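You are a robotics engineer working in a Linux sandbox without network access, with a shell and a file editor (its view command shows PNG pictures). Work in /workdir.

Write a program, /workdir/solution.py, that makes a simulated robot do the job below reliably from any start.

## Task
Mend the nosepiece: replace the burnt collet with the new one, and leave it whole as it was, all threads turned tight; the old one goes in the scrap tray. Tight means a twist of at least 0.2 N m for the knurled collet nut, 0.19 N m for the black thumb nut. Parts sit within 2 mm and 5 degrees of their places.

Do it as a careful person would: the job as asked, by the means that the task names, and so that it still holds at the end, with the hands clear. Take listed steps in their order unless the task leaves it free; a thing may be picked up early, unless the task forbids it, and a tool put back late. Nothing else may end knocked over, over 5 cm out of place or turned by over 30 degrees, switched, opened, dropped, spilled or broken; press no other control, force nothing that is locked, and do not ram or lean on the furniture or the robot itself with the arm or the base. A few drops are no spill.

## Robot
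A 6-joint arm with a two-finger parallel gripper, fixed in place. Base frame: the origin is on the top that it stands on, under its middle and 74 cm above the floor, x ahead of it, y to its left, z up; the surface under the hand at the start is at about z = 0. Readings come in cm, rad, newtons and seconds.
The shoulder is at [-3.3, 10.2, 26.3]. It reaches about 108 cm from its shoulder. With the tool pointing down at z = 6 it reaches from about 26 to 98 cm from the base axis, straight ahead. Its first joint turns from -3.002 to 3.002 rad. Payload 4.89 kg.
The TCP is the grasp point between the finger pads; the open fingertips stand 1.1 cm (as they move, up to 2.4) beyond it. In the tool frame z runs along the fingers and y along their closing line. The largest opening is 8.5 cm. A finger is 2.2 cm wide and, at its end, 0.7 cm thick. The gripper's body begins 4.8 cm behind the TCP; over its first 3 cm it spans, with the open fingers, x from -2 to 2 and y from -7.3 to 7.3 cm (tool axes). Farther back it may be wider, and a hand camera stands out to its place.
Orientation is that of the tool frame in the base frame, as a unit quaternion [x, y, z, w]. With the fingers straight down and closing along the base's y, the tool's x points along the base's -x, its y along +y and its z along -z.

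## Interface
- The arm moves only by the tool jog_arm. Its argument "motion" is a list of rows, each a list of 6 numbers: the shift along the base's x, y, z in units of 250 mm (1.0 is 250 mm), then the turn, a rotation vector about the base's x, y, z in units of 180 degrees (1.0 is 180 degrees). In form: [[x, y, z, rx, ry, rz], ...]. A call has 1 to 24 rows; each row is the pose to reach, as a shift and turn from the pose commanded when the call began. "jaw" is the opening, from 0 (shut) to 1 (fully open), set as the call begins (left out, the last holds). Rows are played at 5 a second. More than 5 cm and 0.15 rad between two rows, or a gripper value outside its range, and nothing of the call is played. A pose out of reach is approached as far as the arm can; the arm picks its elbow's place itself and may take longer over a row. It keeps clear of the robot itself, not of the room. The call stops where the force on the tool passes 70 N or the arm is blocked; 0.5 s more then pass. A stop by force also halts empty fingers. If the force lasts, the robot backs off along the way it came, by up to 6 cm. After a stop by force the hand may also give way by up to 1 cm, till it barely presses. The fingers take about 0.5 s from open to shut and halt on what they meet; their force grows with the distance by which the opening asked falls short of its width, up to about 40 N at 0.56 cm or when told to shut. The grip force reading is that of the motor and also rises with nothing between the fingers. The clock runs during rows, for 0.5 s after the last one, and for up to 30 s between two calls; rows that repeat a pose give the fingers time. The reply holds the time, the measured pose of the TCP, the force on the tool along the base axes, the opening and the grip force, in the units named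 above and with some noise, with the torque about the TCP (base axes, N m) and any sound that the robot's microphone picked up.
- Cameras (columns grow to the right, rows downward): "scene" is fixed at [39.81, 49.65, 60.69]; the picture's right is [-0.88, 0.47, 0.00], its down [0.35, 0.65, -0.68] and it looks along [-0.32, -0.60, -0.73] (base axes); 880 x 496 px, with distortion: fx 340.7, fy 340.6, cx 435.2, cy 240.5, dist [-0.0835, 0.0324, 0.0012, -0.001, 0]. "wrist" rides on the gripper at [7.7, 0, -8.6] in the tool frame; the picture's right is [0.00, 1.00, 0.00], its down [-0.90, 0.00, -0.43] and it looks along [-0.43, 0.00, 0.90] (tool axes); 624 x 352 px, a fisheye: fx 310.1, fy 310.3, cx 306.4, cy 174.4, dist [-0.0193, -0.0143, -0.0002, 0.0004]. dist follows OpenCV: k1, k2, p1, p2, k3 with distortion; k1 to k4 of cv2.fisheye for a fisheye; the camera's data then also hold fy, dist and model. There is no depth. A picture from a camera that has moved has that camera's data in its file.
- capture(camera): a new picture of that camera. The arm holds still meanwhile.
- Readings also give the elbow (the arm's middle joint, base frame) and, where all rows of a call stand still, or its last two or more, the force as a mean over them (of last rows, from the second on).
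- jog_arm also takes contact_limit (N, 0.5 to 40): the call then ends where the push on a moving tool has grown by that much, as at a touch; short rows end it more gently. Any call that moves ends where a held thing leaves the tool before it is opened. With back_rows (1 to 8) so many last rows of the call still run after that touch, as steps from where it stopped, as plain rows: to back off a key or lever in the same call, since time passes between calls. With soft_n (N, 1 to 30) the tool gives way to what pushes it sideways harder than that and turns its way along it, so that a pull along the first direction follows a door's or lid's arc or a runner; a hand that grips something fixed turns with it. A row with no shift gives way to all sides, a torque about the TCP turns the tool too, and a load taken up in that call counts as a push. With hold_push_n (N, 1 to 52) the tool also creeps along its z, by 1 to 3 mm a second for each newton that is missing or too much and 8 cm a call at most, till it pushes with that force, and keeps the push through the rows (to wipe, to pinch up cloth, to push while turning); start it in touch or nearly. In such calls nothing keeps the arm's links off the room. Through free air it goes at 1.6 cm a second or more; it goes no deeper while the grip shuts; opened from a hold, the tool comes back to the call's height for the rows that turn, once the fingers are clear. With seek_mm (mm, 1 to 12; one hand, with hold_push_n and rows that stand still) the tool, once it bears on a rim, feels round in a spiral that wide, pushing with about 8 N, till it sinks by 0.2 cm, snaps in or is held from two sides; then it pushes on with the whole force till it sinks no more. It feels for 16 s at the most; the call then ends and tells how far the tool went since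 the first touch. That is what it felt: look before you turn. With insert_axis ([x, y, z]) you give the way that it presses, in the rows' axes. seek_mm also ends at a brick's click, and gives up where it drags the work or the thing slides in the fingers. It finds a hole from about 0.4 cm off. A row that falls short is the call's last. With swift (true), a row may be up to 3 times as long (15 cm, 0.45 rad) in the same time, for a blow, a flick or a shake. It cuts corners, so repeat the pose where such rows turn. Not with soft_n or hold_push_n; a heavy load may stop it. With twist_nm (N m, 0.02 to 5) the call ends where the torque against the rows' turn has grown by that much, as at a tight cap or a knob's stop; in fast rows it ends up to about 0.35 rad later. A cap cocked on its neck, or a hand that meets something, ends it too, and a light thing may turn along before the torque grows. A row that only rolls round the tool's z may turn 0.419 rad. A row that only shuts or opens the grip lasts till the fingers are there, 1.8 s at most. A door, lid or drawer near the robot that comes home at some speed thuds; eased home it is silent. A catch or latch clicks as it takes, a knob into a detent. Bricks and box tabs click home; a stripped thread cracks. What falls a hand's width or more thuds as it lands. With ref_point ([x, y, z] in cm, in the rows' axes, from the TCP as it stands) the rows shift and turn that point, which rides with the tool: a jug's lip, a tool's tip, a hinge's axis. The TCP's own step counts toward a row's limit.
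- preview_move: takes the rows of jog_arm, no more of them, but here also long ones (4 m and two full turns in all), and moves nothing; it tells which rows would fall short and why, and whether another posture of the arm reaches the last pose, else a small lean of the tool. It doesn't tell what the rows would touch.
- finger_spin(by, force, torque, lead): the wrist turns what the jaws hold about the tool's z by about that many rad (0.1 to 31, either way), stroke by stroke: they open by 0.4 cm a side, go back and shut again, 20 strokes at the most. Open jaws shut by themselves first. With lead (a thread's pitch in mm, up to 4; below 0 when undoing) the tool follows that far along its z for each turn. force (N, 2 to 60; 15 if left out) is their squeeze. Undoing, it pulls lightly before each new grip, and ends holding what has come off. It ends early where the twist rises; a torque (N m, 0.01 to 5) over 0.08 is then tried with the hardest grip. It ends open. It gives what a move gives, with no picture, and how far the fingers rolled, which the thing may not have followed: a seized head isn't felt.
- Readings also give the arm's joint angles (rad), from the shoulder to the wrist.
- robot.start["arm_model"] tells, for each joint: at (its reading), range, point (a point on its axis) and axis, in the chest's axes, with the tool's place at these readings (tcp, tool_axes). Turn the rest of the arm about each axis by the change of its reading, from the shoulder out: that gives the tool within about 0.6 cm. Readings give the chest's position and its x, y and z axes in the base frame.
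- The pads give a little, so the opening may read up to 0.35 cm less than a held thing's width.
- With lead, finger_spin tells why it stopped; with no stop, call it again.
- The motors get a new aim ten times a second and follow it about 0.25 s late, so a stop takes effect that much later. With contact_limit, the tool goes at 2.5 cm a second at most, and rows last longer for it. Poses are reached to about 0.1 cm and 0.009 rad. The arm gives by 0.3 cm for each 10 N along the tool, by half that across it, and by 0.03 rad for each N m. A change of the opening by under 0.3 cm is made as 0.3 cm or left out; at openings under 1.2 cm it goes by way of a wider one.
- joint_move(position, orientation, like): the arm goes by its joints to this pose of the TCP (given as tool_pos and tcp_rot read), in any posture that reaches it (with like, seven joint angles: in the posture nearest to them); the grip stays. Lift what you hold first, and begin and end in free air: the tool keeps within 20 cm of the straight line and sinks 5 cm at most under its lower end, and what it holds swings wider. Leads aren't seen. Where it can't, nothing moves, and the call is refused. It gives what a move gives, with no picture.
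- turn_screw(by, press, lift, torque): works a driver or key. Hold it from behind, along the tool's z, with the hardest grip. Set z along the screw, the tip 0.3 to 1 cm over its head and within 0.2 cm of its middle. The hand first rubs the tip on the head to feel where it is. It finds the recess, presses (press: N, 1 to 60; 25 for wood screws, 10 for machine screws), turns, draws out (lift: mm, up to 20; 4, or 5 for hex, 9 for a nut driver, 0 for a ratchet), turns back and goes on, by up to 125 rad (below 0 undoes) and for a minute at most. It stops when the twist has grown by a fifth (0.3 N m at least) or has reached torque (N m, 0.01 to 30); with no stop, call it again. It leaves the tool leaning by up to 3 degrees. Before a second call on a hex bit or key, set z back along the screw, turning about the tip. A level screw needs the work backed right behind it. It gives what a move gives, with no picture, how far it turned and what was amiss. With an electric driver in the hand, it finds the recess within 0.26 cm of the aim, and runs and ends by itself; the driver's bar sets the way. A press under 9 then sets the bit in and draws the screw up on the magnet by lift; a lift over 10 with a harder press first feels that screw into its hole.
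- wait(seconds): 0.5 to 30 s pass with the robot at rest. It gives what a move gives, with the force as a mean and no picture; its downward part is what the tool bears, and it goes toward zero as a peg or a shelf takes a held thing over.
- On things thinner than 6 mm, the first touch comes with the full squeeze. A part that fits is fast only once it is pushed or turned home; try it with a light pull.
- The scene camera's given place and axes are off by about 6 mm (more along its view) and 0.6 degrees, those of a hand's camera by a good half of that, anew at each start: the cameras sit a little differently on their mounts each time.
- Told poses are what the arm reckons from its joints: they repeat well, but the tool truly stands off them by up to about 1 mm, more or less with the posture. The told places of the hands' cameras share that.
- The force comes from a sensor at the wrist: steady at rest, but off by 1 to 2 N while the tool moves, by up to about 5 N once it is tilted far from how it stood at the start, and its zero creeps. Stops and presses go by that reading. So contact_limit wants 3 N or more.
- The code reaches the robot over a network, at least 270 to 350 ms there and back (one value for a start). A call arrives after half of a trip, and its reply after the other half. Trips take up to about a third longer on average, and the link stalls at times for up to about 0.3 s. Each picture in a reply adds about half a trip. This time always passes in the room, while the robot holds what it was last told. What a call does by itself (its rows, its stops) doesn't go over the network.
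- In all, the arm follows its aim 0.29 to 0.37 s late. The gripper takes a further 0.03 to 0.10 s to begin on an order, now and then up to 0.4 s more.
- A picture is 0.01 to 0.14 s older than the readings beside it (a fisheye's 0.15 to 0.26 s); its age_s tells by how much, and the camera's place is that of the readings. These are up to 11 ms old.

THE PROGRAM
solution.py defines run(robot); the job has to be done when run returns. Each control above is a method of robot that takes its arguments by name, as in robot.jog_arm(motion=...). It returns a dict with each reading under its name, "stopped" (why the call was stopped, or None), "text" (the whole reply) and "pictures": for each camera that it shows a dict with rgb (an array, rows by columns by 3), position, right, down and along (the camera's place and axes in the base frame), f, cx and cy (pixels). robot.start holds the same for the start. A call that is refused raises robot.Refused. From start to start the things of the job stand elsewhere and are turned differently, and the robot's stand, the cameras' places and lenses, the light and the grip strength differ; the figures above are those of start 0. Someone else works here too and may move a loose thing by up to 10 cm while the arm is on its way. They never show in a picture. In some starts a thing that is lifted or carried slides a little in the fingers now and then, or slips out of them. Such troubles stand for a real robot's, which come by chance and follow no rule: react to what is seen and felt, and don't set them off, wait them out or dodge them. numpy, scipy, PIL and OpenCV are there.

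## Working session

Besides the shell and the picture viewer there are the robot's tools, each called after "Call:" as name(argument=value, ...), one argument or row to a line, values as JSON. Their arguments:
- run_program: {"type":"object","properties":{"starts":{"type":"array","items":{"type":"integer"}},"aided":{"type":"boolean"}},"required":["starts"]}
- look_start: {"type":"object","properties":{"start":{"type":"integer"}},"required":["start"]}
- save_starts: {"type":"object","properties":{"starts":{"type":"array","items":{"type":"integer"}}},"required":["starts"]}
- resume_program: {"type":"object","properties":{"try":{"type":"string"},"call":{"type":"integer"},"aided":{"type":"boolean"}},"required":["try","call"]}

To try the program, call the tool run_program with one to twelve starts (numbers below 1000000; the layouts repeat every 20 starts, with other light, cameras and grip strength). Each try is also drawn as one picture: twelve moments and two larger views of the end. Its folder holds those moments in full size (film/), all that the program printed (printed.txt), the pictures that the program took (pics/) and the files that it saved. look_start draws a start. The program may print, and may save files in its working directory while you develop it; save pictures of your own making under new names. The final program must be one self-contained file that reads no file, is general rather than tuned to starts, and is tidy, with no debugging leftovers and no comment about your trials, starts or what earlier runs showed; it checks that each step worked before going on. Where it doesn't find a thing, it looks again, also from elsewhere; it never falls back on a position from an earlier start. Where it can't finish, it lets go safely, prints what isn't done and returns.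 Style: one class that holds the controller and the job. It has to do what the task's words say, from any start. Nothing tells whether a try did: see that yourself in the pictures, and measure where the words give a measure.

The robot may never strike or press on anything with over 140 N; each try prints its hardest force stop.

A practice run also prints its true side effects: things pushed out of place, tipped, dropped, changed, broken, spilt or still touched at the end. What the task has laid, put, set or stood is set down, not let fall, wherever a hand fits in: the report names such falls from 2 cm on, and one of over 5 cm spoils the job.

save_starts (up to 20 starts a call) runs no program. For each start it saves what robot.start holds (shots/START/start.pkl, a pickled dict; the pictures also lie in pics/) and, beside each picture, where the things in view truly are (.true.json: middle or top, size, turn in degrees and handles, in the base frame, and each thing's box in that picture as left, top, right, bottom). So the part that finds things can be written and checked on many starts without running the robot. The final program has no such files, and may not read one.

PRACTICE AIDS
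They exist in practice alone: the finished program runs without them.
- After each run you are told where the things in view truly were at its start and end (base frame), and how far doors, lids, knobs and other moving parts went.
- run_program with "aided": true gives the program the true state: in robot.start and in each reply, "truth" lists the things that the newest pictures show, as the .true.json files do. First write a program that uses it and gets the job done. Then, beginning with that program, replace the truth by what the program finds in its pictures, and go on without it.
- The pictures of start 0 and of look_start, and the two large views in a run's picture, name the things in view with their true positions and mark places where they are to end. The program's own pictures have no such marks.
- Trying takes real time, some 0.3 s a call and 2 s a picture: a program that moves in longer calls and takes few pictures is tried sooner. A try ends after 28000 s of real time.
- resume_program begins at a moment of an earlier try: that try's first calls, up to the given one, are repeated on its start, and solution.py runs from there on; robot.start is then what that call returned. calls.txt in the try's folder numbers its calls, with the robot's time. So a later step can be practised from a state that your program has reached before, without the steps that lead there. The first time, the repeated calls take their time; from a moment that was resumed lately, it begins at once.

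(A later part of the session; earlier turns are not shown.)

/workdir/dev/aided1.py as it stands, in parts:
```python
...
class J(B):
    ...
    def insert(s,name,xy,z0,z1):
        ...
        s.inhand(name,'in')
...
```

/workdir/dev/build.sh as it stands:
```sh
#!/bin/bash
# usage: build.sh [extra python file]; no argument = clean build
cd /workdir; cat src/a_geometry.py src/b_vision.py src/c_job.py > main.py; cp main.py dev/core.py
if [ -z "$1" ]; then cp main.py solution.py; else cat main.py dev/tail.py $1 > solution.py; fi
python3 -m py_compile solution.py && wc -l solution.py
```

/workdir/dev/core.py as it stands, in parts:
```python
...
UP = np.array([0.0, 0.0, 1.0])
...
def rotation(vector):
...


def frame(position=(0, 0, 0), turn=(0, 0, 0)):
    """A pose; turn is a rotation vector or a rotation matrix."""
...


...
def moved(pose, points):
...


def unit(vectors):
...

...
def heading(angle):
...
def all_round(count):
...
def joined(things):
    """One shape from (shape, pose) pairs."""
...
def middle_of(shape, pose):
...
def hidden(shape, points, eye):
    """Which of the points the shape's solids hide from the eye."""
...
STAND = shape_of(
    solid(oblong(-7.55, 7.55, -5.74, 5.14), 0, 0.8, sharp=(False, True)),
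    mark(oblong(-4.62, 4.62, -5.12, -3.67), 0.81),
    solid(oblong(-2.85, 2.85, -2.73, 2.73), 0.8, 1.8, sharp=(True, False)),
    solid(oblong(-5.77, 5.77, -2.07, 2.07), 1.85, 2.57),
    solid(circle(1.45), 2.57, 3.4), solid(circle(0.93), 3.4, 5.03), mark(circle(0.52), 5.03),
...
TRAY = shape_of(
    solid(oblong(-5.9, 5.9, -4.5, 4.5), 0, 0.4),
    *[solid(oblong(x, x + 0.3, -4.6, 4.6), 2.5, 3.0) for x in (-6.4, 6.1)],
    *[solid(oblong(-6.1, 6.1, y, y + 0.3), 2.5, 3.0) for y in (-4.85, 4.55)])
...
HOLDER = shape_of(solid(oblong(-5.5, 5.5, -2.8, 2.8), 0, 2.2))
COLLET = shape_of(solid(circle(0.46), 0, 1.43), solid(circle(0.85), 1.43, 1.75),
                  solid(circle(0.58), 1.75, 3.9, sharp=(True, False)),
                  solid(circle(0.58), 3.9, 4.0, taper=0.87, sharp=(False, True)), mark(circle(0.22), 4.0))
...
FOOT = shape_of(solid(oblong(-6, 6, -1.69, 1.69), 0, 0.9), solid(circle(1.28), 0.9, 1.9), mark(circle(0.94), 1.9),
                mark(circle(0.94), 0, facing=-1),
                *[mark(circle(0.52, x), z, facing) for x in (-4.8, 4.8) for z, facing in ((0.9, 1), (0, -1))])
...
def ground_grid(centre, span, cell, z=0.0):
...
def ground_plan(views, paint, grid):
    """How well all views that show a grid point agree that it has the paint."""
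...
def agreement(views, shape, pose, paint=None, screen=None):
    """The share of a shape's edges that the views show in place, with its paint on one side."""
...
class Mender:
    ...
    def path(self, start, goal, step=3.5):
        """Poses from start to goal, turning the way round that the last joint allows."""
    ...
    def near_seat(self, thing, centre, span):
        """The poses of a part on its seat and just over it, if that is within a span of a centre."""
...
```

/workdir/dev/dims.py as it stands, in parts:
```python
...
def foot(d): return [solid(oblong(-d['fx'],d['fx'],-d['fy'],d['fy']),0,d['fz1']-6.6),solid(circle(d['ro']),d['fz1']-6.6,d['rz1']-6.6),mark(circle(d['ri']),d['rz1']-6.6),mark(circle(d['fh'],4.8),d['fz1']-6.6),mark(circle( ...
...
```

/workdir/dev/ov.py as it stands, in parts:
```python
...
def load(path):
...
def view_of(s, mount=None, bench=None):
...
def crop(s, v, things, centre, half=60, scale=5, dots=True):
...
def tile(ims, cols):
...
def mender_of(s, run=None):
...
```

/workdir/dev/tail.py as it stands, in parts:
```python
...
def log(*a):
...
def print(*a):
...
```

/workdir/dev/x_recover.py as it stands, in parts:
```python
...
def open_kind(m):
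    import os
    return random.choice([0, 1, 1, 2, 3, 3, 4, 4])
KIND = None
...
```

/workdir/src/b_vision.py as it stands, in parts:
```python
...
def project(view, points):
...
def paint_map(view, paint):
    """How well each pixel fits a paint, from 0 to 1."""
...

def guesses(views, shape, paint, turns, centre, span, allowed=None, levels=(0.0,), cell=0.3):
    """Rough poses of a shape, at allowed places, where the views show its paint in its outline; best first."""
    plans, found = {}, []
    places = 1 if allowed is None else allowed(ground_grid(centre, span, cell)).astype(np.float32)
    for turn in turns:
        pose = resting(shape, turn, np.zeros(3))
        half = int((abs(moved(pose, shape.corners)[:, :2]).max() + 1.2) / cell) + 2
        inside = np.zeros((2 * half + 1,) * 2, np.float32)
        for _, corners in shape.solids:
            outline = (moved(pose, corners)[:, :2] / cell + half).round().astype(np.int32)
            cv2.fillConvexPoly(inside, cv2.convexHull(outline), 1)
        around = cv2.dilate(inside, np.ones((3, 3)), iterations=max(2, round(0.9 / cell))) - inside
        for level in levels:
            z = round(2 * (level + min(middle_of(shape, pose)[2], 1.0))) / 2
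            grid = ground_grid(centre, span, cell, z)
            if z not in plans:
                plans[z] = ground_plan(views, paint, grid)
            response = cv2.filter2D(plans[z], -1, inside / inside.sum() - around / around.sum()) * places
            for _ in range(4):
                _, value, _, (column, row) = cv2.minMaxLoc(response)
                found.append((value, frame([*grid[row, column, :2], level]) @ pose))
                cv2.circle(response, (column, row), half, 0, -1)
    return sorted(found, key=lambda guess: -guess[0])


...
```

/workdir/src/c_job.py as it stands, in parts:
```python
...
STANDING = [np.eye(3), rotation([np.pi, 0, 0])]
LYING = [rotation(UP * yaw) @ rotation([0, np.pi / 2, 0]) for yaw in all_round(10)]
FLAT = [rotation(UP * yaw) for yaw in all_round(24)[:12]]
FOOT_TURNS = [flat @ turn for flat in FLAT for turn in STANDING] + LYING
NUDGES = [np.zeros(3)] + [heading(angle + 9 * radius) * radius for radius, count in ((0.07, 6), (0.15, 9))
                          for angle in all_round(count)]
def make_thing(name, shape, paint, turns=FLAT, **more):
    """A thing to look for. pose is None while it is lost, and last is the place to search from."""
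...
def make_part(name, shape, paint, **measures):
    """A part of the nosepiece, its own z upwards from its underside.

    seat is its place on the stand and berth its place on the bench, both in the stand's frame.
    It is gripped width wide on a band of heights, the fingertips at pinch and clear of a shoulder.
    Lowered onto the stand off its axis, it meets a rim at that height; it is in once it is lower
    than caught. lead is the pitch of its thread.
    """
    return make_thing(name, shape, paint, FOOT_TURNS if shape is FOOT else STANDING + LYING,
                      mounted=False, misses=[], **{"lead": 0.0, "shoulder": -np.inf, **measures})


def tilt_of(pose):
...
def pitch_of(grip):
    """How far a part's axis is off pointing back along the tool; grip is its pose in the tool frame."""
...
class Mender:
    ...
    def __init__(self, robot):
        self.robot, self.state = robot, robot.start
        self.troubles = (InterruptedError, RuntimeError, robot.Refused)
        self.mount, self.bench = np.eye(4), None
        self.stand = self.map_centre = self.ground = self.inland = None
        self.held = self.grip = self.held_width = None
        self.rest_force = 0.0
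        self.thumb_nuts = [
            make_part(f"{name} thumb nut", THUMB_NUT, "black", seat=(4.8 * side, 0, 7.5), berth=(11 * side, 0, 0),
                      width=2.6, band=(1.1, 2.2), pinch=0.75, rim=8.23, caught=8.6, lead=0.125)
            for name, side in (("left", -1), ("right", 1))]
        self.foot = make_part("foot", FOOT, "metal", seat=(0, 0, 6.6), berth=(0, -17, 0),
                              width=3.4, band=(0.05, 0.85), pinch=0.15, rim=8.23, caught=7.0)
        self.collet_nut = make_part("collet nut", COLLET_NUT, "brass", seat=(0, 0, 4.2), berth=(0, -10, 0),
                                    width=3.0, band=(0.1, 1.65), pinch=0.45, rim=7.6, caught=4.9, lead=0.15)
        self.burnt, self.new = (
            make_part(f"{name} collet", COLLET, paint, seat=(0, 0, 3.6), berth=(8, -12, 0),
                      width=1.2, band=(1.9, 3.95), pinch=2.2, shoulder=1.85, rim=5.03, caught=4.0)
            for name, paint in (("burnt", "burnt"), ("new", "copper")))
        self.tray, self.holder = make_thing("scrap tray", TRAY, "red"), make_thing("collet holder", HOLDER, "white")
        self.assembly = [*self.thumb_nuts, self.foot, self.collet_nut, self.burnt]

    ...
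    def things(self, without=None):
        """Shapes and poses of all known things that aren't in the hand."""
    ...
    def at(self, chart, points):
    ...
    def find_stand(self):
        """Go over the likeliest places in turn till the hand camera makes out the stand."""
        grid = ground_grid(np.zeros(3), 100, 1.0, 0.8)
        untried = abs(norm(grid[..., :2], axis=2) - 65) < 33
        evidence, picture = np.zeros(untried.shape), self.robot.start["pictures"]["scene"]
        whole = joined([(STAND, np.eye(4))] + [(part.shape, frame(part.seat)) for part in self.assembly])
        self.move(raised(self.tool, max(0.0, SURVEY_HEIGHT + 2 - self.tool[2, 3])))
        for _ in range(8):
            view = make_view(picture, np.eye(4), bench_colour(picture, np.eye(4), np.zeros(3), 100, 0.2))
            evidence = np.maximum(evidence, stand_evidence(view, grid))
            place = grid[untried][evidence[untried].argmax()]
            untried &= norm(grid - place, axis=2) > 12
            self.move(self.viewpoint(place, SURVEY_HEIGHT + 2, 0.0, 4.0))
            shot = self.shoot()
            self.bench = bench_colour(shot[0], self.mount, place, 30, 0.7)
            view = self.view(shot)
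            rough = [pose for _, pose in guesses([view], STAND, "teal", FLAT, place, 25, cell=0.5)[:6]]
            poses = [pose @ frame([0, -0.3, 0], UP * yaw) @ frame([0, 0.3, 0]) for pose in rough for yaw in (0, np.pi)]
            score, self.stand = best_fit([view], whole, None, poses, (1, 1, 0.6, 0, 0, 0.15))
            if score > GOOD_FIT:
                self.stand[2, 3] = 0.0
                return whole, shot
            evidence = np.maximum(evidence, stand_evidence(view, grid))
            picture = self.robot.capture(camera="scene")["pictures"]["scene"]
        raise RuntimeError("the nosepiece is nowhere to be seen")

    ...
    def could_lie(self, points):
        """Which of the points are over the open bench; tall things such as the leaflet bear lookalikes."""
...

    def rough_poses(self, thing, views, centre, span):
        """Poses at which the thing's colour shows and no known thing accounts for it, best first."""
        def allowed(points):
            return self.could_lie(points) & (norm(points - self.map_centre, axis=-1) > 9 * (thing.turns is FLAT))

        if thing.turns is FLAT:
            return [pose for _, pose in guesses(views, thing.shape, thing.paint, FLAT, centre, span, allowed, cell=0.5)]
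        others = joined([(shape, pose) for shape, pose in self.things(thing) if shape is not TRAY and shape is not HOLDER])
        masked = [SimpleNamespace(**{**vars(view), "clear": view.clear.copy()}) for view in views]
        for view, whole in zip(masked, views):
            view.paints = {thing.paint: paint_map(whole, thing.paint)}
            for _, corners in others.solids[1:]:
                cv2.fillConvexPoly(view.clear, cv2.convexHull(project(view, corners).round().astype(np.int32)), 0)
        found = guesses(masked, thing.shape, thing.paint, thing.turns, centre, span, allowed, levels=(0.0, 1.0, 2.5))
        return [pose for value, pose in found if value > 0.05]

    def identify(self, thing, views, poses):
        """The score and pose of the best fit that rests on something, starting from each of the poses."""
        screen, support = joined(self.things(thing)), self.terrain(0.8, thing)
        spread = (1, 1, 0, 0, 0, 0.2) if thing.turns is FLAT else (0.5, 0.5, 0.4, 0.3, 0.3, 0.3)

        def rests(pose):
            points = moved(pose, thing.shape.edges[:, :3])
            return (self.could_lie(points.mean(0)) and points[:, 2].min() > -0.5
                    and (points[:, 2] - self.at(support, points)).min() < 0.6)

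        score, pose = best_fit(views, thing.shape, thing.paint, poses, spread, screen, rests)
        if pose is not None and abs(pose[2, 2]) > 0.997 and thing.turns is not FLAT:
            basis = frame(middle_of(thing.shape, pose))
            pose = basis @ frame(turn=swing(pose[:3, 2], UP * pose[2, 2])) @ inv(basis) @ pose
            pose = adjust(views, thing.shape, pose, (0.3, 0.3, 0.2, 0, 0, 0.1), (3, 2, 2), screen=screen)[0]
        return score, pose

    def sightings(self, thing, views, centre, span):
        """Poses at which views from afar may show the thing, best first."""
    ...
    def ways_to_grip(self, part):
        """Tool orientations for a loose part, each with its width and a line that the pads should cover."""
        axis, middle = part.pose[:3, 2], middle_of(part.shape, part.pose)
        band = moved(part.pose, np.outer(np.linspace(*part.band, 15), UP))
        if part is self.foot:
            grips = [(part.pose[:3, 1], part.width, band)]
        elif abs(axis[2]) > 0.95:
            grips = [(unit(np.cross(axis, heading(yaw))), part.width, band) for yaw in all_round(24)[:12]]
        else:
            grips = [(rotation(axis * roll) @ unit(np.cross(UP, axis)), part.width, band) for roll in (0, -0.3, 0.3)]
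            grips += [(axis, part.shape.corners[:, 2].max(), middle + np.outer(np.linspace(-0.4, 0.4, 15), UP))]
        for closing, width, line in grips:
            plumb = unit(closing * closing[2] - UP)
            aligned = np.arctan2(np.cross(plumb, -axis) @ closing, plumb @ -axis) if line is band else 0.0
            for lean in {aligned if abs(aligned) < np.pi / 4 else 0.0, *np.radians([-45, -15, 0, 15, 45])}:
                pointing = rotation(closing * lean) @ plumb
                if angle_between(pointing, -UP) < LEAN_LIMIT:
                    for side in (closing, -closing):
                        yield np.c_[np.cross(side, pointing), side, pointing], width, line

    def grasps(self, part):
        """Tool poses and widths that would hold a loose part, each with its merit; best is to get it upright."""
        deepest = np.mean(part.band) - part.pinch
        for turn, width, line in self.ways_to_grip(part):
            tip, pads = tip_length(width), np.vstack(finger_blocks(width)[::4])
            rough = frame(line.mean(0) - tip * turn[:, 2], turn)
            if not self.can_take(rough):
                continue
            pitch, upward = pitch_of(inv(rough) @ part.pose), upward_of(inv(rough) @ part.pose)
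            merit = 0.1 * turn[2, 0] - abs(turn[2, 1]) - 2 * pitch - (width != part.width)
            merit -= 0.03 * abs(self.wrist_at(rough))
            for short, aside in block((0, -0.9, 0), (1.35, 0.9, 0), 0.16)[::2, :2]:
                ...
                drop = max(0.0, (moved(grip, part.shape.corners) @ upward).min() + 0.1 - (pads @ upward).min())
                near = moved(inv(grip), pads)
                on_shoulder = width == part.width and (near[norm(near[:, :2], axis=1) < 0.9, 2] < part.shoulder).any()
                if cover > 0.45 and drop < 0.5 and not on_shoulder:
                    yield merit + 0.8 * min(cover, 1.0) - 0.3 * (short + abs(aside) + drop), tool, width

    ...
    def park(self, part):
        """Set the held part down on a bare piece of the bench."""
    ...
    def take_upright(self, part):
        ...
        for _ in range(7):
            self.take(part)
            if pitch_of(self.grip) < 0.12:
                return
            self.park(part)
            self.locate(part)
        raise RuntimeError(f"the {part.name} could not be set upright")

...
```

```bash
cd /workdir && for s in 6 14; do grep -n "DROP" runs/020_start$s/log.txt; done; cat > /tmp/v.py <<'E'
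import sys; sys.path.insert(0,'/workdir/dev')
from ov import *
ims=[]
for run,ns,name in (('020_start6',(72,73,74),'aluminium foot'),('020_start14',(72,73,74),'aluminium foot'),('020_start8',(49,50,51),'aluminium foot'),('020_start11',(18,19,20),'new collet')):
    for n in ns:
        s=load(f'/workdir/runs/{run}/s{n:03d}.pkl'); v=view_of(s)
        t=[t for t in s['truth'] if t['name']==name]
        if not t: ims.append(np.zeros((400,400,3),np.uint8)); continue
        ims.append(cv2.resize(crop(s,v,[],t[0]['centre'],half=80,scale=3),(400,400)))
cv2.imwrite('/workdir/viz/g.png',tile(ims,3))
E
python3 /tmp/v.py
```

```text
32:t  335 s013   DROP foot [-0.   -1.22 13.22]
42:t  406 s021   DROP foot [-0.15 -5.23 13.13]
74:t  663 s050   DROP foot [ 0.01 -0.85 13.26]
35:t  378 s017   DROP foot [-0.15 -4.96 12.7 ]
63:t  570 s038   DROP foot [-0.16 -6.67 12.84]
```

View /workdir/viz/g.png

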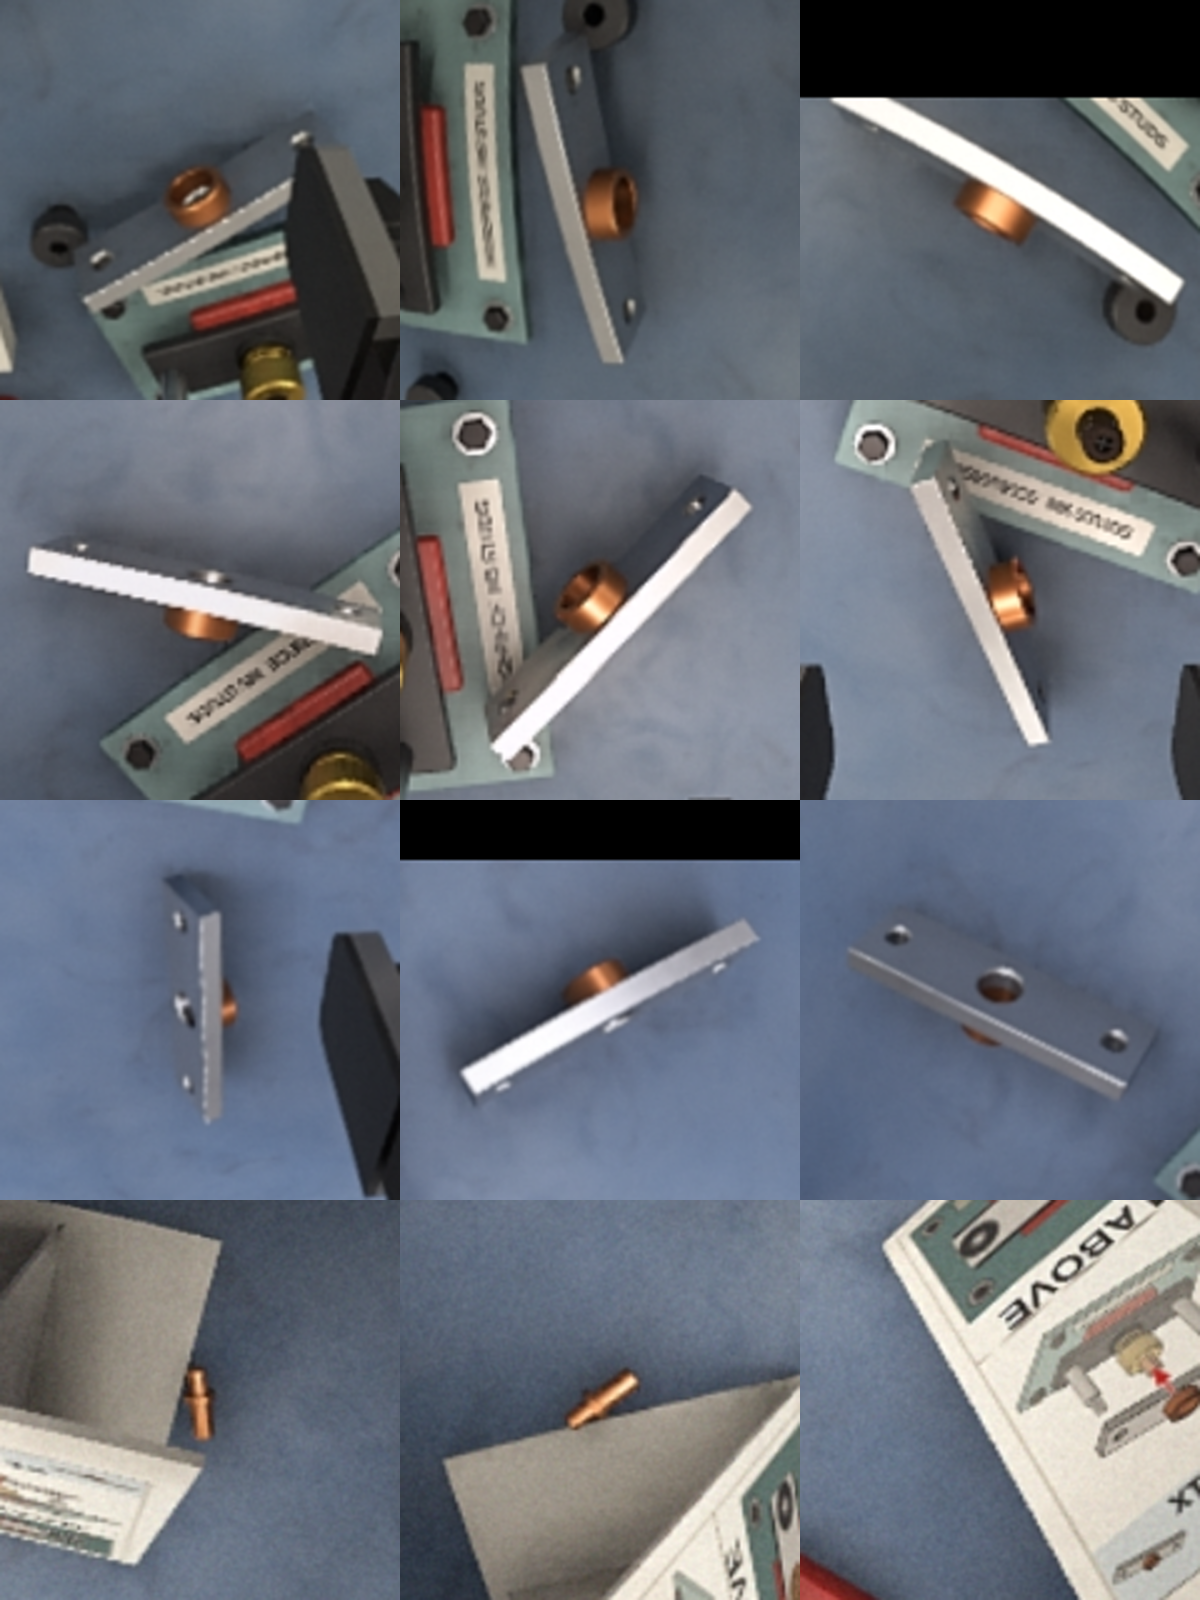

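```bash
cd /workdir && cp -r src /tmp/src_bak1 && python3 - <<'E'
import re
p='src/c_job.py'; s=open(p).read()
s=s.replace('''FOOT_TURNS = [flat @ turn for flat in FLAT for turn in STANDING] + LYING
''','''FOOT_TURNS = LYING + [flat @ rotation([roll, 0, 0]) for flat in FLAT for roll in np.radians([0, 100, 180, 260])]
''')
s=s.replace('''    It is gripped width wide on a band of heights, the fingertips at pinch and clear of a shoulder.
''','''    It is gripped width wide on a band of heights, with the fingertips at pinch. Its waist is a width
    and a band where it is round, and there the fingers stay above its shoulder.
''')
s=s.replace('''    return make_thing(name, shape, paint, FOOT_TURNS if shape is FOOT else STANDING + LYING,
                      mounted=False, misses=[], **{"lead": 0.0, "shoulder": -np.inf, **measures})
''','''    usual = {"lead": 0.0, "shoulder": -np.inf, "waist": (measures["width"], measures["band"])}
    return make_thing(name, shape, paint, FOOT_TURNS if shape is FOOT else STANDING + LYING,
                      mounted=False, misses=[], **{**usual, **measures})
''')
s=s.replace('''        self.foot = make_part("foot", FOOT, "metal", seat=(0, 0, 6.6), berth=(0, -17, 0),
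                              width=3.4, band=(0.05, 0.85), pinch=0.15, rim=8.23, caught=7.0)
''','''        self.foot = make_part("foot", FOOT, "metal", seat=(0, 0, 6.6), berth=(0, -17, 0), width=3.4, band=(0.05, 0.85),
                              pinch=0.15, waist=(2.6, (1.0, 1.85)), shoulder=1.0, rim=8.23, caught=7.0)
''')
s=s.replace('''            return (self.could_lie(points.mean(0)) and points[:, 2].min() > -0.5
                    and (points[:, 2] - self.at(support, points)).min() < 0.6)
''','''            return (self.could_lie(points.mean(0)) and points[:, 2].min() > -0.5
                    and (points[:, 2] - self.at(support, points)).min() < 0.6
                    and hidden(screen, points, points.mean(0) + 100 * UP).mean() < 0.5)
''')
s=s.replace('''        axis, middle = part.pose[:3, 2], middle_of(part.shape, part.pose)
        band = moved(part.pose, np.outer(np.linspace(*part.band, 15), UP))
        if part is self.foot:
            grips = [(part.pose[:3, 1], part.width, band)]
        elif abs(axis[2]) > 0.95:
            grips = [(unit(np.cross(axis, heading(yaw))), part.width, band) for yaw in all_round(24)[:12]]
        else:
            grips = [(rotation(axis * roll) @ unit(np.cross(UP, axis)), part.width, band) for roll in (0, -0.3, 0.3)]
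            grips += [(axis, part.shape.corners[:, 2].max(), middle + np.outer(np.linspace(-0.4, 0.4, 15), UP))]
        for closing, width, line in grips:
            plumb = unit(closing * closing[2] - UP)
            aligned = np.arctan2(np.cross(plumb, -axis) @ closing, plumb @ -axis) if line is band else 0.0
''','''        axis, middle = part.pose[:3, 2], middle_of(part.shape, part.pose)
        band, waist = (moved(part.pose, np.outer(np.linspace(*ends, 15), UP)) for ends in (part.band, part.waist[1]))
        if abs(axis[2]) > 0.95:
            grips = [(unit(np.cross(axis, heading(yaw))), part.waist[0], waist) for yaw in all_round(24)[:12]]
        else:
            across = unit(np.cross(UP, axis))
            grips = [(rotation(axis * roll) @ across, part.waist[0], waist) for roll in (0, -0.3, 0.3)]
            grips.append((axis, part.shape.corners[:, 2].max(), middle + np.outer(np.linspace(-0.4, 0.4, 15), UP)))
        if part is self.foot:
            grips.append((part.pose[:3, 1], part.width, band))
        for closing, width, line in grips:
            plumb = unit(closing * closing[2] - UP)
            aligned = np.arctan2(np.cross(plumb, -axis) @ closing, plumb @ -axis)
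''')
s=s.replace('''                near = moved(inv(grip), pads)
                on_shoulder = width == part.width and (near[norm(near[:, :2], axis=1) < 0.9, 2] < part.shoulder).any()
''','''                on_shoulder = width == part.waist[0] and moved(inv(grip), pads)[:, 2].min() < part.shoulder
''')
s=s.replace('''            if pitch_of(self.grip) < 0.12:
                return
            self.park(part)
''','''            if pitch_of(self.grip) < 0.12 and self.held_width > part.width - 0.5:
                return
            self.park(part)
''')
open(p,'w').write(s)
E
dev/build.sh dev/x_recover.py
cat > /tmp/t.py <<'E'
import sys,time; sys.path.insert(0,'/workdir/dev')
from ov import *
np.set_printoptions(precision=2,suppress=True)
def test(run,ns,span=32):
    run='/workdir/runs/'+run
    S=[load(f'{run}/s{n:03d}.pkl') for n in ns]; m=mender_of(S[0],run); V=[view_of(s) for s in S]
    t=[t for s in S for t in s['truth'] if t['name']=='aluminium foot'][0]
    c=np.array(t['centre']); m.foot.pose=None; t0=time.time()
    ps=m.sightings(m.foot,V,c*[1,1,0]+[3,2,0],span)
    print(run[-12:],ns,S[0]['who'],'true',moved(inv(m.stand),c),t.get('tilt'),'%.0fs'%(time.time()-t0))
    for p in ps: print('   ',middle_of(FOOT,p)-c,'%.0f'%np.degrees(tilt_of(p)),'%.2f'%agreement(V,FOOT,p,'metal',joined(m.things(m.foot))))
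    return m,V,ps
if __name__=='__main__':
    test('020_start4',(36,37,38))
    test('020_start6',(51,52,53)); test('020_start6',(72,73,74))
    test('020_start14',(39,40,41)); test('020_start14',(72,73,74))
    test('020_start8',(49,50,51)); test('020_start8',(55,56,57))
E
python3 /tmp/t.py
```

```text
1449 solution.py
s/020_start4 (36, 37, 38) ['circle_round', 'locate', 'handle'] true [-0.03 -8.24  0.93] 0 6s
    [-0.06  0.01  0.06] 0 0.77
    [-1.43 -4.57  0.46] 91 0.33
s/020_start6 (51, 52, 53) ['circle_round', 'locate', 'handle'] true [ -0.01 -10.62   2.74] 90 6s
    [ -1.88 -29.07   3.81] 89 0.31
    [-16.59  -2.45  -0.78] 0 0.33
s/020_start6 (72, 73, 74) ['circle_round', 'locate', 'handle'] true [ -0.01 -10.62   2.74] 90 5s
    [ -1.64 -28.25  -0.45] 108 0.45
    [ 30.41 -29.99  -0.31] 46 0.40
    [ -0.44 -26.47   4.16] 96 0.37
    [-17.72  -4.56  -0.61] 0 0.22
/020_start14 (39, 40, 41) ['circle_round', 'locate', 'handle'] true [ 0.07 -8.11  2.31] 86 6s
    [  2.01 -26.16   6.56] 91 0.52
    [  7.36 -26.45   0.65] 65 0.45
    [-19.02  -5.32   0.03] 173 0.31
    [ 13.32 -24.28   0.84] 55 0.30
/020_start14 (72, 73, 74) ['circle_round', 'inspect', '<genexpr>'] true [ 0.07 -8.11  2.31] 86 8s
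    [  2.2  -27.15   6.  ] 89 0.67
    [  7.19 -25.89  -0.01] 115 0.41
    [-19.89  -8.29   0.74] 86 0.28
s/020_start8 (49, 50, 51) ['circle_round', 'locate', 'handle'] true [  5.66 -14.8    1.38] 113 6s
    [ 21.45 -29.58   2.37] 168 0.38
    [ 33.8  -30.52   1.46] 90 0.38
    [  2.19 -30.85   2.65] 82 0.34
    [ 14.23 -30.61   1.64] 167 0.31
s/020_start8 (55, 56, 57) ['circle_round', 'locate', 'handle'] true [  5.66 -14.8    1.38] 113 6s
    [  2.21 -30.86   2.63] 82 0.36
    [ 14.28 -30.14   2.09] 169 0.33
    [ 23.3  -30.23   5.88] 98 0.32
```

```bash
cd /workdir && cat > /tmp/t2.py <<'E'
import sys,time; sys.path.insert(0,'/workdir/dev')
from ov import *
ims=[]
for run,ns in (('020_start6',(51,52,53)),('020_start14',(39,40,41)),('020_start8',(49,50,51))):
    run='/workdir/runs/'+run
    S=[load(f'{run}/s{n:03d}.pkl') for n in ns]; m=mender_of(S[0],run); V=[view_of(s) for s in S]
    t=[t for s in S for t in s['truth'] if t['name']=='aluminium foot'][0]; c=np.array(t['centre']); print(t)
    for z in (1,2,3,4):
        g=ground_grid(c,12,0.1,z); a=ground_plan(V,'metal',g); b=ground_plan(V,'copper',g)
        ims.append((np.dstack([a,a,np.maximum(a,0)*0+b])*255).clip(0,255).astype(np.uint8))
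cv2.imwrite('/workdir/viz/g.png',tile(ims,4))
E
python3 /tmp/t2.py
```

```text
{'name': 'aluminium foot', 'centre': [75.0, 10.7, 2.8], 'size': [12.0, 3.4, 1.9], 'yaw': 8.0, 'tilt': 90, 'foot_top_z': [0.0, 5.7]}
{'name': 'aluminium foot', 'centre': [74.9, 8.1, 2.3], 'size': [12.0, 3.4, 1.9], 'yaw': 131.0, 'tilt': 86, 'foot_top_z': [0.0, 4.5]}
{'name': 'aluminium foot', 'centre': [69.2, 4.9, 1.5], 'size': [12.0, 3.4, 1.9], 'yaw': 105.0, 'tilt': 113, 'foot_top_z': [-0.4, 3.5]}
```

View /workdir/viz/g.png

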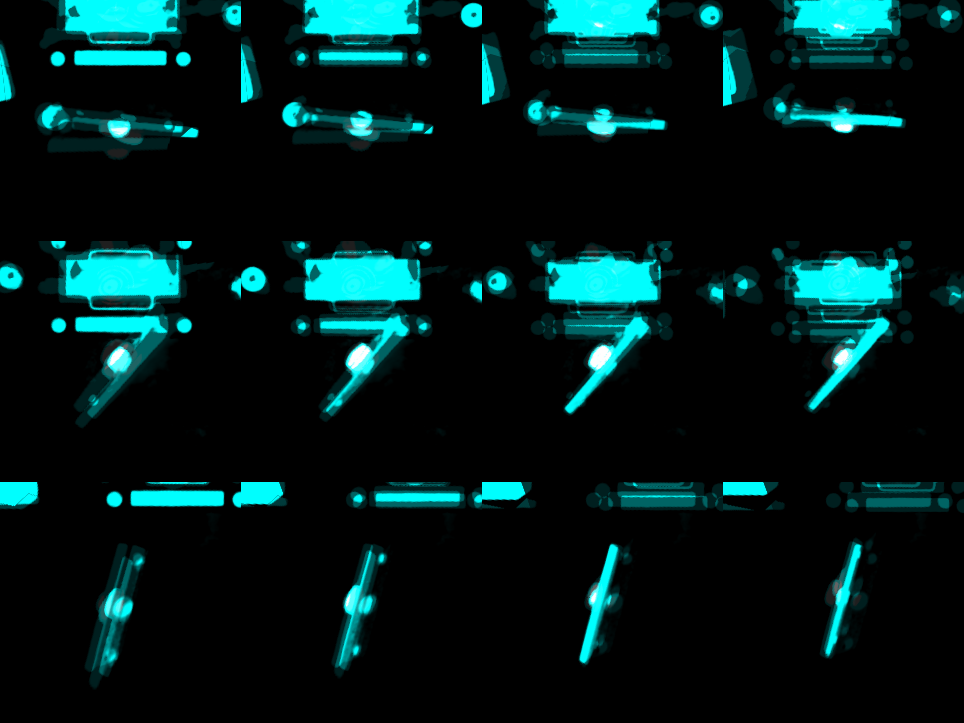

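```bash
cd /workdir && python3 - <<'E'
p='src/c_job.py'; s=open(p).read()
s=s.replace("FOOT_TURNS = LYING + [flat @","FOOT_TURNS = [flat @")
open(p,'w').write(s)
p='src/b_vision.py'; s=open(p).read()
s=s.replace('''        for level in levels:
            z = round(2 * (level + min(middle_of(shape, pose)[2], 1.0))) / 2
''','''        height = middle_of(shape, pose)[2]
        for level in levels:
            z = round(2 * (level + (2 * height - 0.7 if shape is FOOT else min(height, 1.0)))) / 2
''')
open(p,'w').write(s)
E
dev/build.sh dev/x_recover.py; python3 /tmp/t.py
```

```text
1450 solution.py
s/020_start4 (36, 37, 38) ['circle_round', 'locate', 'handle'] true [-0.03 -8.24  0.93] 0 5s
    [-0.06  0.01  0.06] 0 0.77
    [  1.09 -23.67   1.38] 110 0.45
    [  4.95 -18.89   0.59] 131 0.40
s/020_start6 (51, 52, 53) ['circle_round', 'locate', 'handle'] true [ -0.01 -10.62   2.74] 90 5s
    [  5.93 -25.3    1.76] 121 0.37
    [ 21.77 -27.96   0.11] 120 0.32
    [-16.59  -2.45  -0.78] 0 0.33
    [  3.33 -27.21  -0.04] 115 0.29
s/020_start6 (72, 73, 74) ['circle_round', 'locate', 'handle'] true [ -0.01 -10.62   2.74] 90 5s
    [  2.5  -27.46  -0.51] 71 0.54
    [ 33.71 -31.33  -0.76] 130 0.33
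    [ -0.11 -25.3    0.45] 135 0.33
    [-17.72  -4.56  -0.61] 0 0.22
/020_start14 (39, 40, 41) ['circle_round', 'locate', 'handle'] true [ 0.07 -8.11  2.31] 86 6s
    [ 0.04 -0.1  -0.1 ] 86 0.59
    [ 17.14 -22.05  -0.86] 139 0.56
    [  3.06 -29.28   0.32] 88 0.53
    [  6.79 -24.96   1.03] 19 0.40
    [-19.02  -5.32   0.03] 173 0.31
/020_start14 (72, 73, 74) ['circle_round', 'inspect', '<genexpr>'] true [ 0.07 -8.11  2.31] 86 5s
    [ 0.04 -0.11 -0.04] 86 0.57
    [-5.16 26.73 -0.56] 137 0.42
    [-18.37  -8.15  -0.13] 86 0.34
s/020_start8 (49, 50, 51) ['circle_round', 'locate', 'handle'] true [  5.66 -14.8    1.38] 113 5s
    [  2.04 -31.22   0.48] 108 0.37
    [ 18.84 -30.73   1.04] 59 0.34
    [ 14.23 -30.61   1.64] 167 0.31
s/020_start8 (55, 56, 57) ['circle_round', 'locate', 'handle'] true [  5.66 -14.8    1.38] 113 5s
    [  1.53 -31.28   0.42] 108 0.40
    [ 14.28 -30.14   2.09] 169 0.33
    [ 18.9  -29.97   1.73] 120 0.29
```

```bash
cd /workdir && python3 - <<'E'
p='src/c_job.py'; s=open(p).read()
old=s[s.index('    def rough_poses('):s.index('    def identify(')]
new='''    def rough_poses(self, thing, views, centre, span):
        """Poses at which the thing's colour shows and no known thing accounts for it, best first."""
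        grid = ground_grid(centre, span, 0.5 if thing.turns is FLAT else 0.3)
        allowed = self.could_lie(grid)
        if thing.turns is FLAT:
            allowed &= norm(grid - self.map_centre, axis=2) > 9
            return [pose for _, pose in guesses(views, thing.shape, thing.paint, FLAT, grid, allowed)]
        if thing is self.foot:
            boss = np.max([ground_plan(views, "copper", grid + height * UP) for height in (1.5, 3.0)], 0)
            allowed &= cv2.dilate(boss * (self.at(self.inland, grid) > 1), np.ones((7, 7))) > 0.3
        others = joined([other for other in self.things(thing) if other[0] is not TRAY and other[0] is not HOLDER])
        masked = [SimpleNamespace(**{**vars(view), "clear": view.clear.copy()}) for view in views]
        for view, whole in zip(masked, views):
            view.paints = {thing.paint: paint_map(whole, thing.paint)}
            for _, corners in others.solids[1:]:
                cv2.fillConvexPoly(view.clear, cv2.convexHull(project(view, corners).round().astype(np.int32)), 0)
        found = guesses(masked, thing.shape, thing.paint, thing.turns, grid, allowed, levels=(0.0, 1.0, 2.5))
        return [pose for value, pose in found if value > 0.05]

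'''
s=s.replace(old,new)
s=s.replace('''guesses([view], STAND, "teal", FLAT, place, 25, cell=0.5)[:6]]''','''guesses([view], STAND, "teal", FLAT, ground_grid(place, 25, 0.5))[:6]]''')
open(p,'w').write(s)
p='src/b_vision.py'; s=open(p).read()
s=s.replace('''def guesses(views, shape, paint, turns, centre, span, allowed=None, levels=(0.0,), cell=0.3):
    """Rough poses of a shape, at allowed places, where the views show its paint in its outline; best first."""
    plans, found = {}, []
    places = 1 if allowed is None else allowed(ground_grid(centre, span, cell)).astype(np.float32)
''','''def guesses(views, shape, paint, turns, grid, allowed=True, levels=(0.0,)):
    """Rough poses of a shape, at allowed points of a grid, where the views show its paint; best first."""
    plans, found, cell = {}, [], norm(grid[0, 1] - grid[0, 0])
''')
s=s.replace('''            grid = ground_grid(centre, span, cell, z)
            if z not in plans:
                plans[z] = ground_plan(views, paint, grid)
''','''            if z not in plans:
                plans[z] = ground_plan(views, paint, grid + z * UP)
''')
s=s.replace("around / around.sum()) * places","around / around.sum()) * allowed")
open(p,'w').write(s)
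E
dev/build.sh dev/x_recover.py; python3 /tmp/t.py
```

```text
1451 solution.py
s/020_start4 (36, 37, 38) ['circle_round', 'locate', 'handle'] true [-0.03 -8.24  0.93] 0 3s
    [-0.06  0.01  0.06] 0 0.77
s/020_start6 (51, 52, 53) ['circle_round', 'locate', 'handle'] true [ -0.01 -10.62   2.74] 90 4s
    [-0.03  0.07  0.11] 89 0.52
s/020_start6 (72, 73, 74) ['circle_round', 'locate', 'handle'] true [ -0.01 -10.62   2.74] 90 4s
    [0.03 0.01 0.05] 91 0.54
/020_start14 (39, 40, 41) ['circle_round', 'locate', 'handle'] true [ 0.07 -8.11  2.31] 86 2s
    [ 0.04 -0.1  -0.1 ] 86 0.59
/020_start14 (72, 73, 74) ['circle_round', 'inspect', '<genexpr>'] true [ 0.07 -8.11  2.31] 86 6s
    [ 0.04 -0.11 -0.04] 86 0.57
s/020_start8 (49, 50, 51) ['circle_round', 'locate', 'handle'] true [  5.66 -14.8    1.38] 113 3s
    [-0.24  0.06  0.08] 109 0.53
s/020_start8 (55, 56, 57) ['circle_round', 'locate', 'handle'] true [  5.66 -14.8    1.38] 113 3s
    [-0.17  0.05  0.07] 112 0.50
```

```bash
cd /workdir && cat > /tmp/t3.py <<'E'
import sys,time,re; sys.path.insert(0,'/workdir/dev')
from ov import *
np.set_printoptions(precision=2,suppress=True)
NAMES = {"left thumb nut": "black thumb nut", "right thumb nut": "black thumb nut", "foot": "aluminium foot", "collet nut": "knurled collet nut",
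         "burnt collet": "burnt collet", "new collet": "new collet", "scrap tray": "gun scrap", "collet holder": "white collet holder"}
for run in sorted(glob.glob(sys.argv[1])):
    out=[]
    for l in open(run+'/log.txt'):
        g=re.match(r't\s*\d+ s(\d+)\s+identify (.*?) (\d\.\d\d) at \[(.*?)\]',l)
        if not g: continue
        n,name,sc=int(g[1]),g[2],float(g[3])
        S=[load(f'{run}/s{k:03d}.pkl') for k in (n-2,n-1,n)]; m=mender_of(S[0],run); th=m.by_name[name]; th.pose=None
        spot=moved(m.stand,np.array(g[4].split(),float))
        if name=='foot':
            V=[view_of(s) for s in S]
            ps=m.rough_poses(th,V,spot,12)[:36]; s2,p=m.identify(th,V,ps+m.near_seat(th,spot,12))
            out.append('foot %.2f->%.2f n%d'%(sc,s2,len(ps)))
        elif 'collet' in name and th.shape is COLLET:
            for R in ([np.eye(3)]):
                p=frame(spot-2*UP); pts=moved(p,COLLET.edges[:,:3]); out.append('%s z%.1f hid %.2f'%(name[:3],spot[2],hidden(joined(m.things(th)),pts,pts.mean(0)+100*UP).mean()))
    print(run[-11:],out)
E
python3 /tmp/t3.py 'runs/017_*'
```

```text
/017_start1 ['bur z2.4 hid 0.00', 'new z2.0 hid 0.00', 'new z5.6 hid 0.24', 'foot 0.80->0.80 n36', 'foot 0.76->0.76 n36', 'bur z2.4 hid 0.00']
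017_start10 ['bur z2.5 hid 0.00', 'new z2.0 hid 0.00', 'new z5.7 hid 0.24', 'foot 0.75->0.75 n36', 'foot 0.77->0.77 n36', 'bur z2.4 hid 0.00']
017_start11 ['bur z2.3 hid 0.04', 'new z2.0 hid 0.00', 'new z5.6 hid 0.24', 'foot 0.79->0.79 n36', 'foot 0.81->0.81 n36', 'bur z2.4 hid 0.04']
017_start13 ['bur z2.4 hid 0.00', 'new z2.0 hid 0.00', 'new z2.0 hid 0.00', 'new z2.0 hid 0.00', 'new z2.0 hid 0.00', 'new z5.7 hid 0.24', 'foot 0.75->0.75 n36', 'foot 0.79->0.79 n36', 'bur z2.4 hid 0.00']
017_start14 ['bur z2.5 hid 0.00', 'new z2.0 hid 0.00', 'new z5.7 hid 0.24', 'foot 0.77->0.77 n36', 'foot 0.82->0.82 n36', 'bur z2.5 hid 0.00']
017_start15 ['bur z2.4 hid 0.00', 'new z2.0 hid 0.00', 'new z5.6 hid 0.24', 'foot 0.80->0.80 n36', 'foot 0.78->0.78 n36', 'bur z2.4 hid 0.00']
017_start16 ['bur z2.5 hid 0.00', 'new z2.1 hid 0.00', 'new z5.7 hid 0.24', 'foot 0.75->0.75 n36', 'foot 0.80->0.80 n36', 'bur z2.4 hid 0.00']
017_start17 ['bur z2.5 hid 0.00', 'new z2.0 hid 0.00', 'new z5.7 hid 0.24', 'foot 0.81->0.81 n36', 'foot 0.83->0.83 n36', 'bur z2.5 hid 0.00']
/017_start3 []
/017_start5 ['bur z2.4 hid 0.00', 'new z2.0 hid 0.00', 'new z5.7 hid 0.24', 'foot 0.78->0.78 n36', 'foot 0.29->0.73 n36', 'foot 0.80->0.80 n36', 'foot 0.79->0.79 n36', 'foot 0.81->0.81 n36', 'bur z2.5 hid 0.00']
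/017_start7 ['foot 0.82->0.82 n36', 'bur z2.5 hid 0.00', 'new z2.0 hid 0.00', 'new z5.6 hid 0.24', 'foot 0.81->0.81 n36', 'foot 0.79->0.79 n36', 'foot 0.80->0.80 n36', 'bur z2.4 hid 0.00']
/017_start8 ['bur z2.5 hid 0.00', 'new z2.0 hid 0.00', 'new z5.7 hid 0.24', 'foot 0.75->0.75 n36', 'foot 0.77->0.77 n36', 'bur z2.5 hid 0.00']
```

View /workdir/start0/pics/000_scene.png

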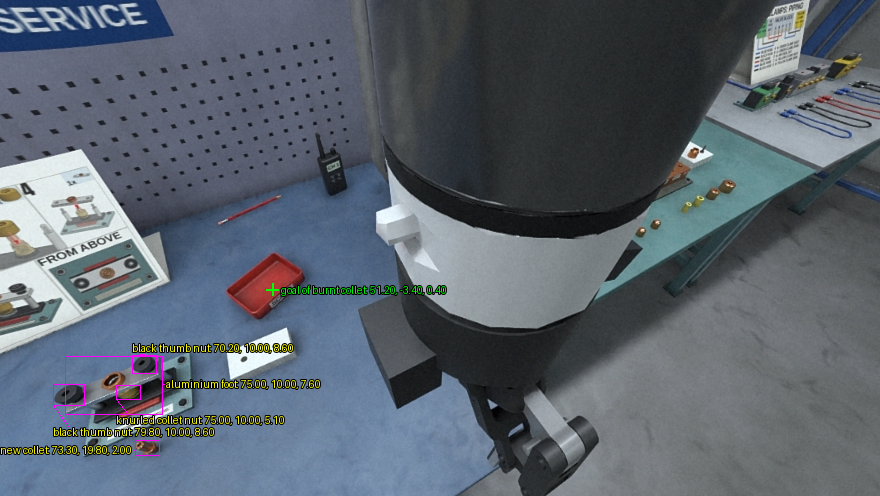

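```bash
cd /workdir && sed -i 's/return random.choice(\[0, 1, 1, 2, 3, 3, 4, 4\])/return 3/' dev/x_recover.py && dev/build.sh dev/x_recover.py
```

```text
1451 solution.py
```

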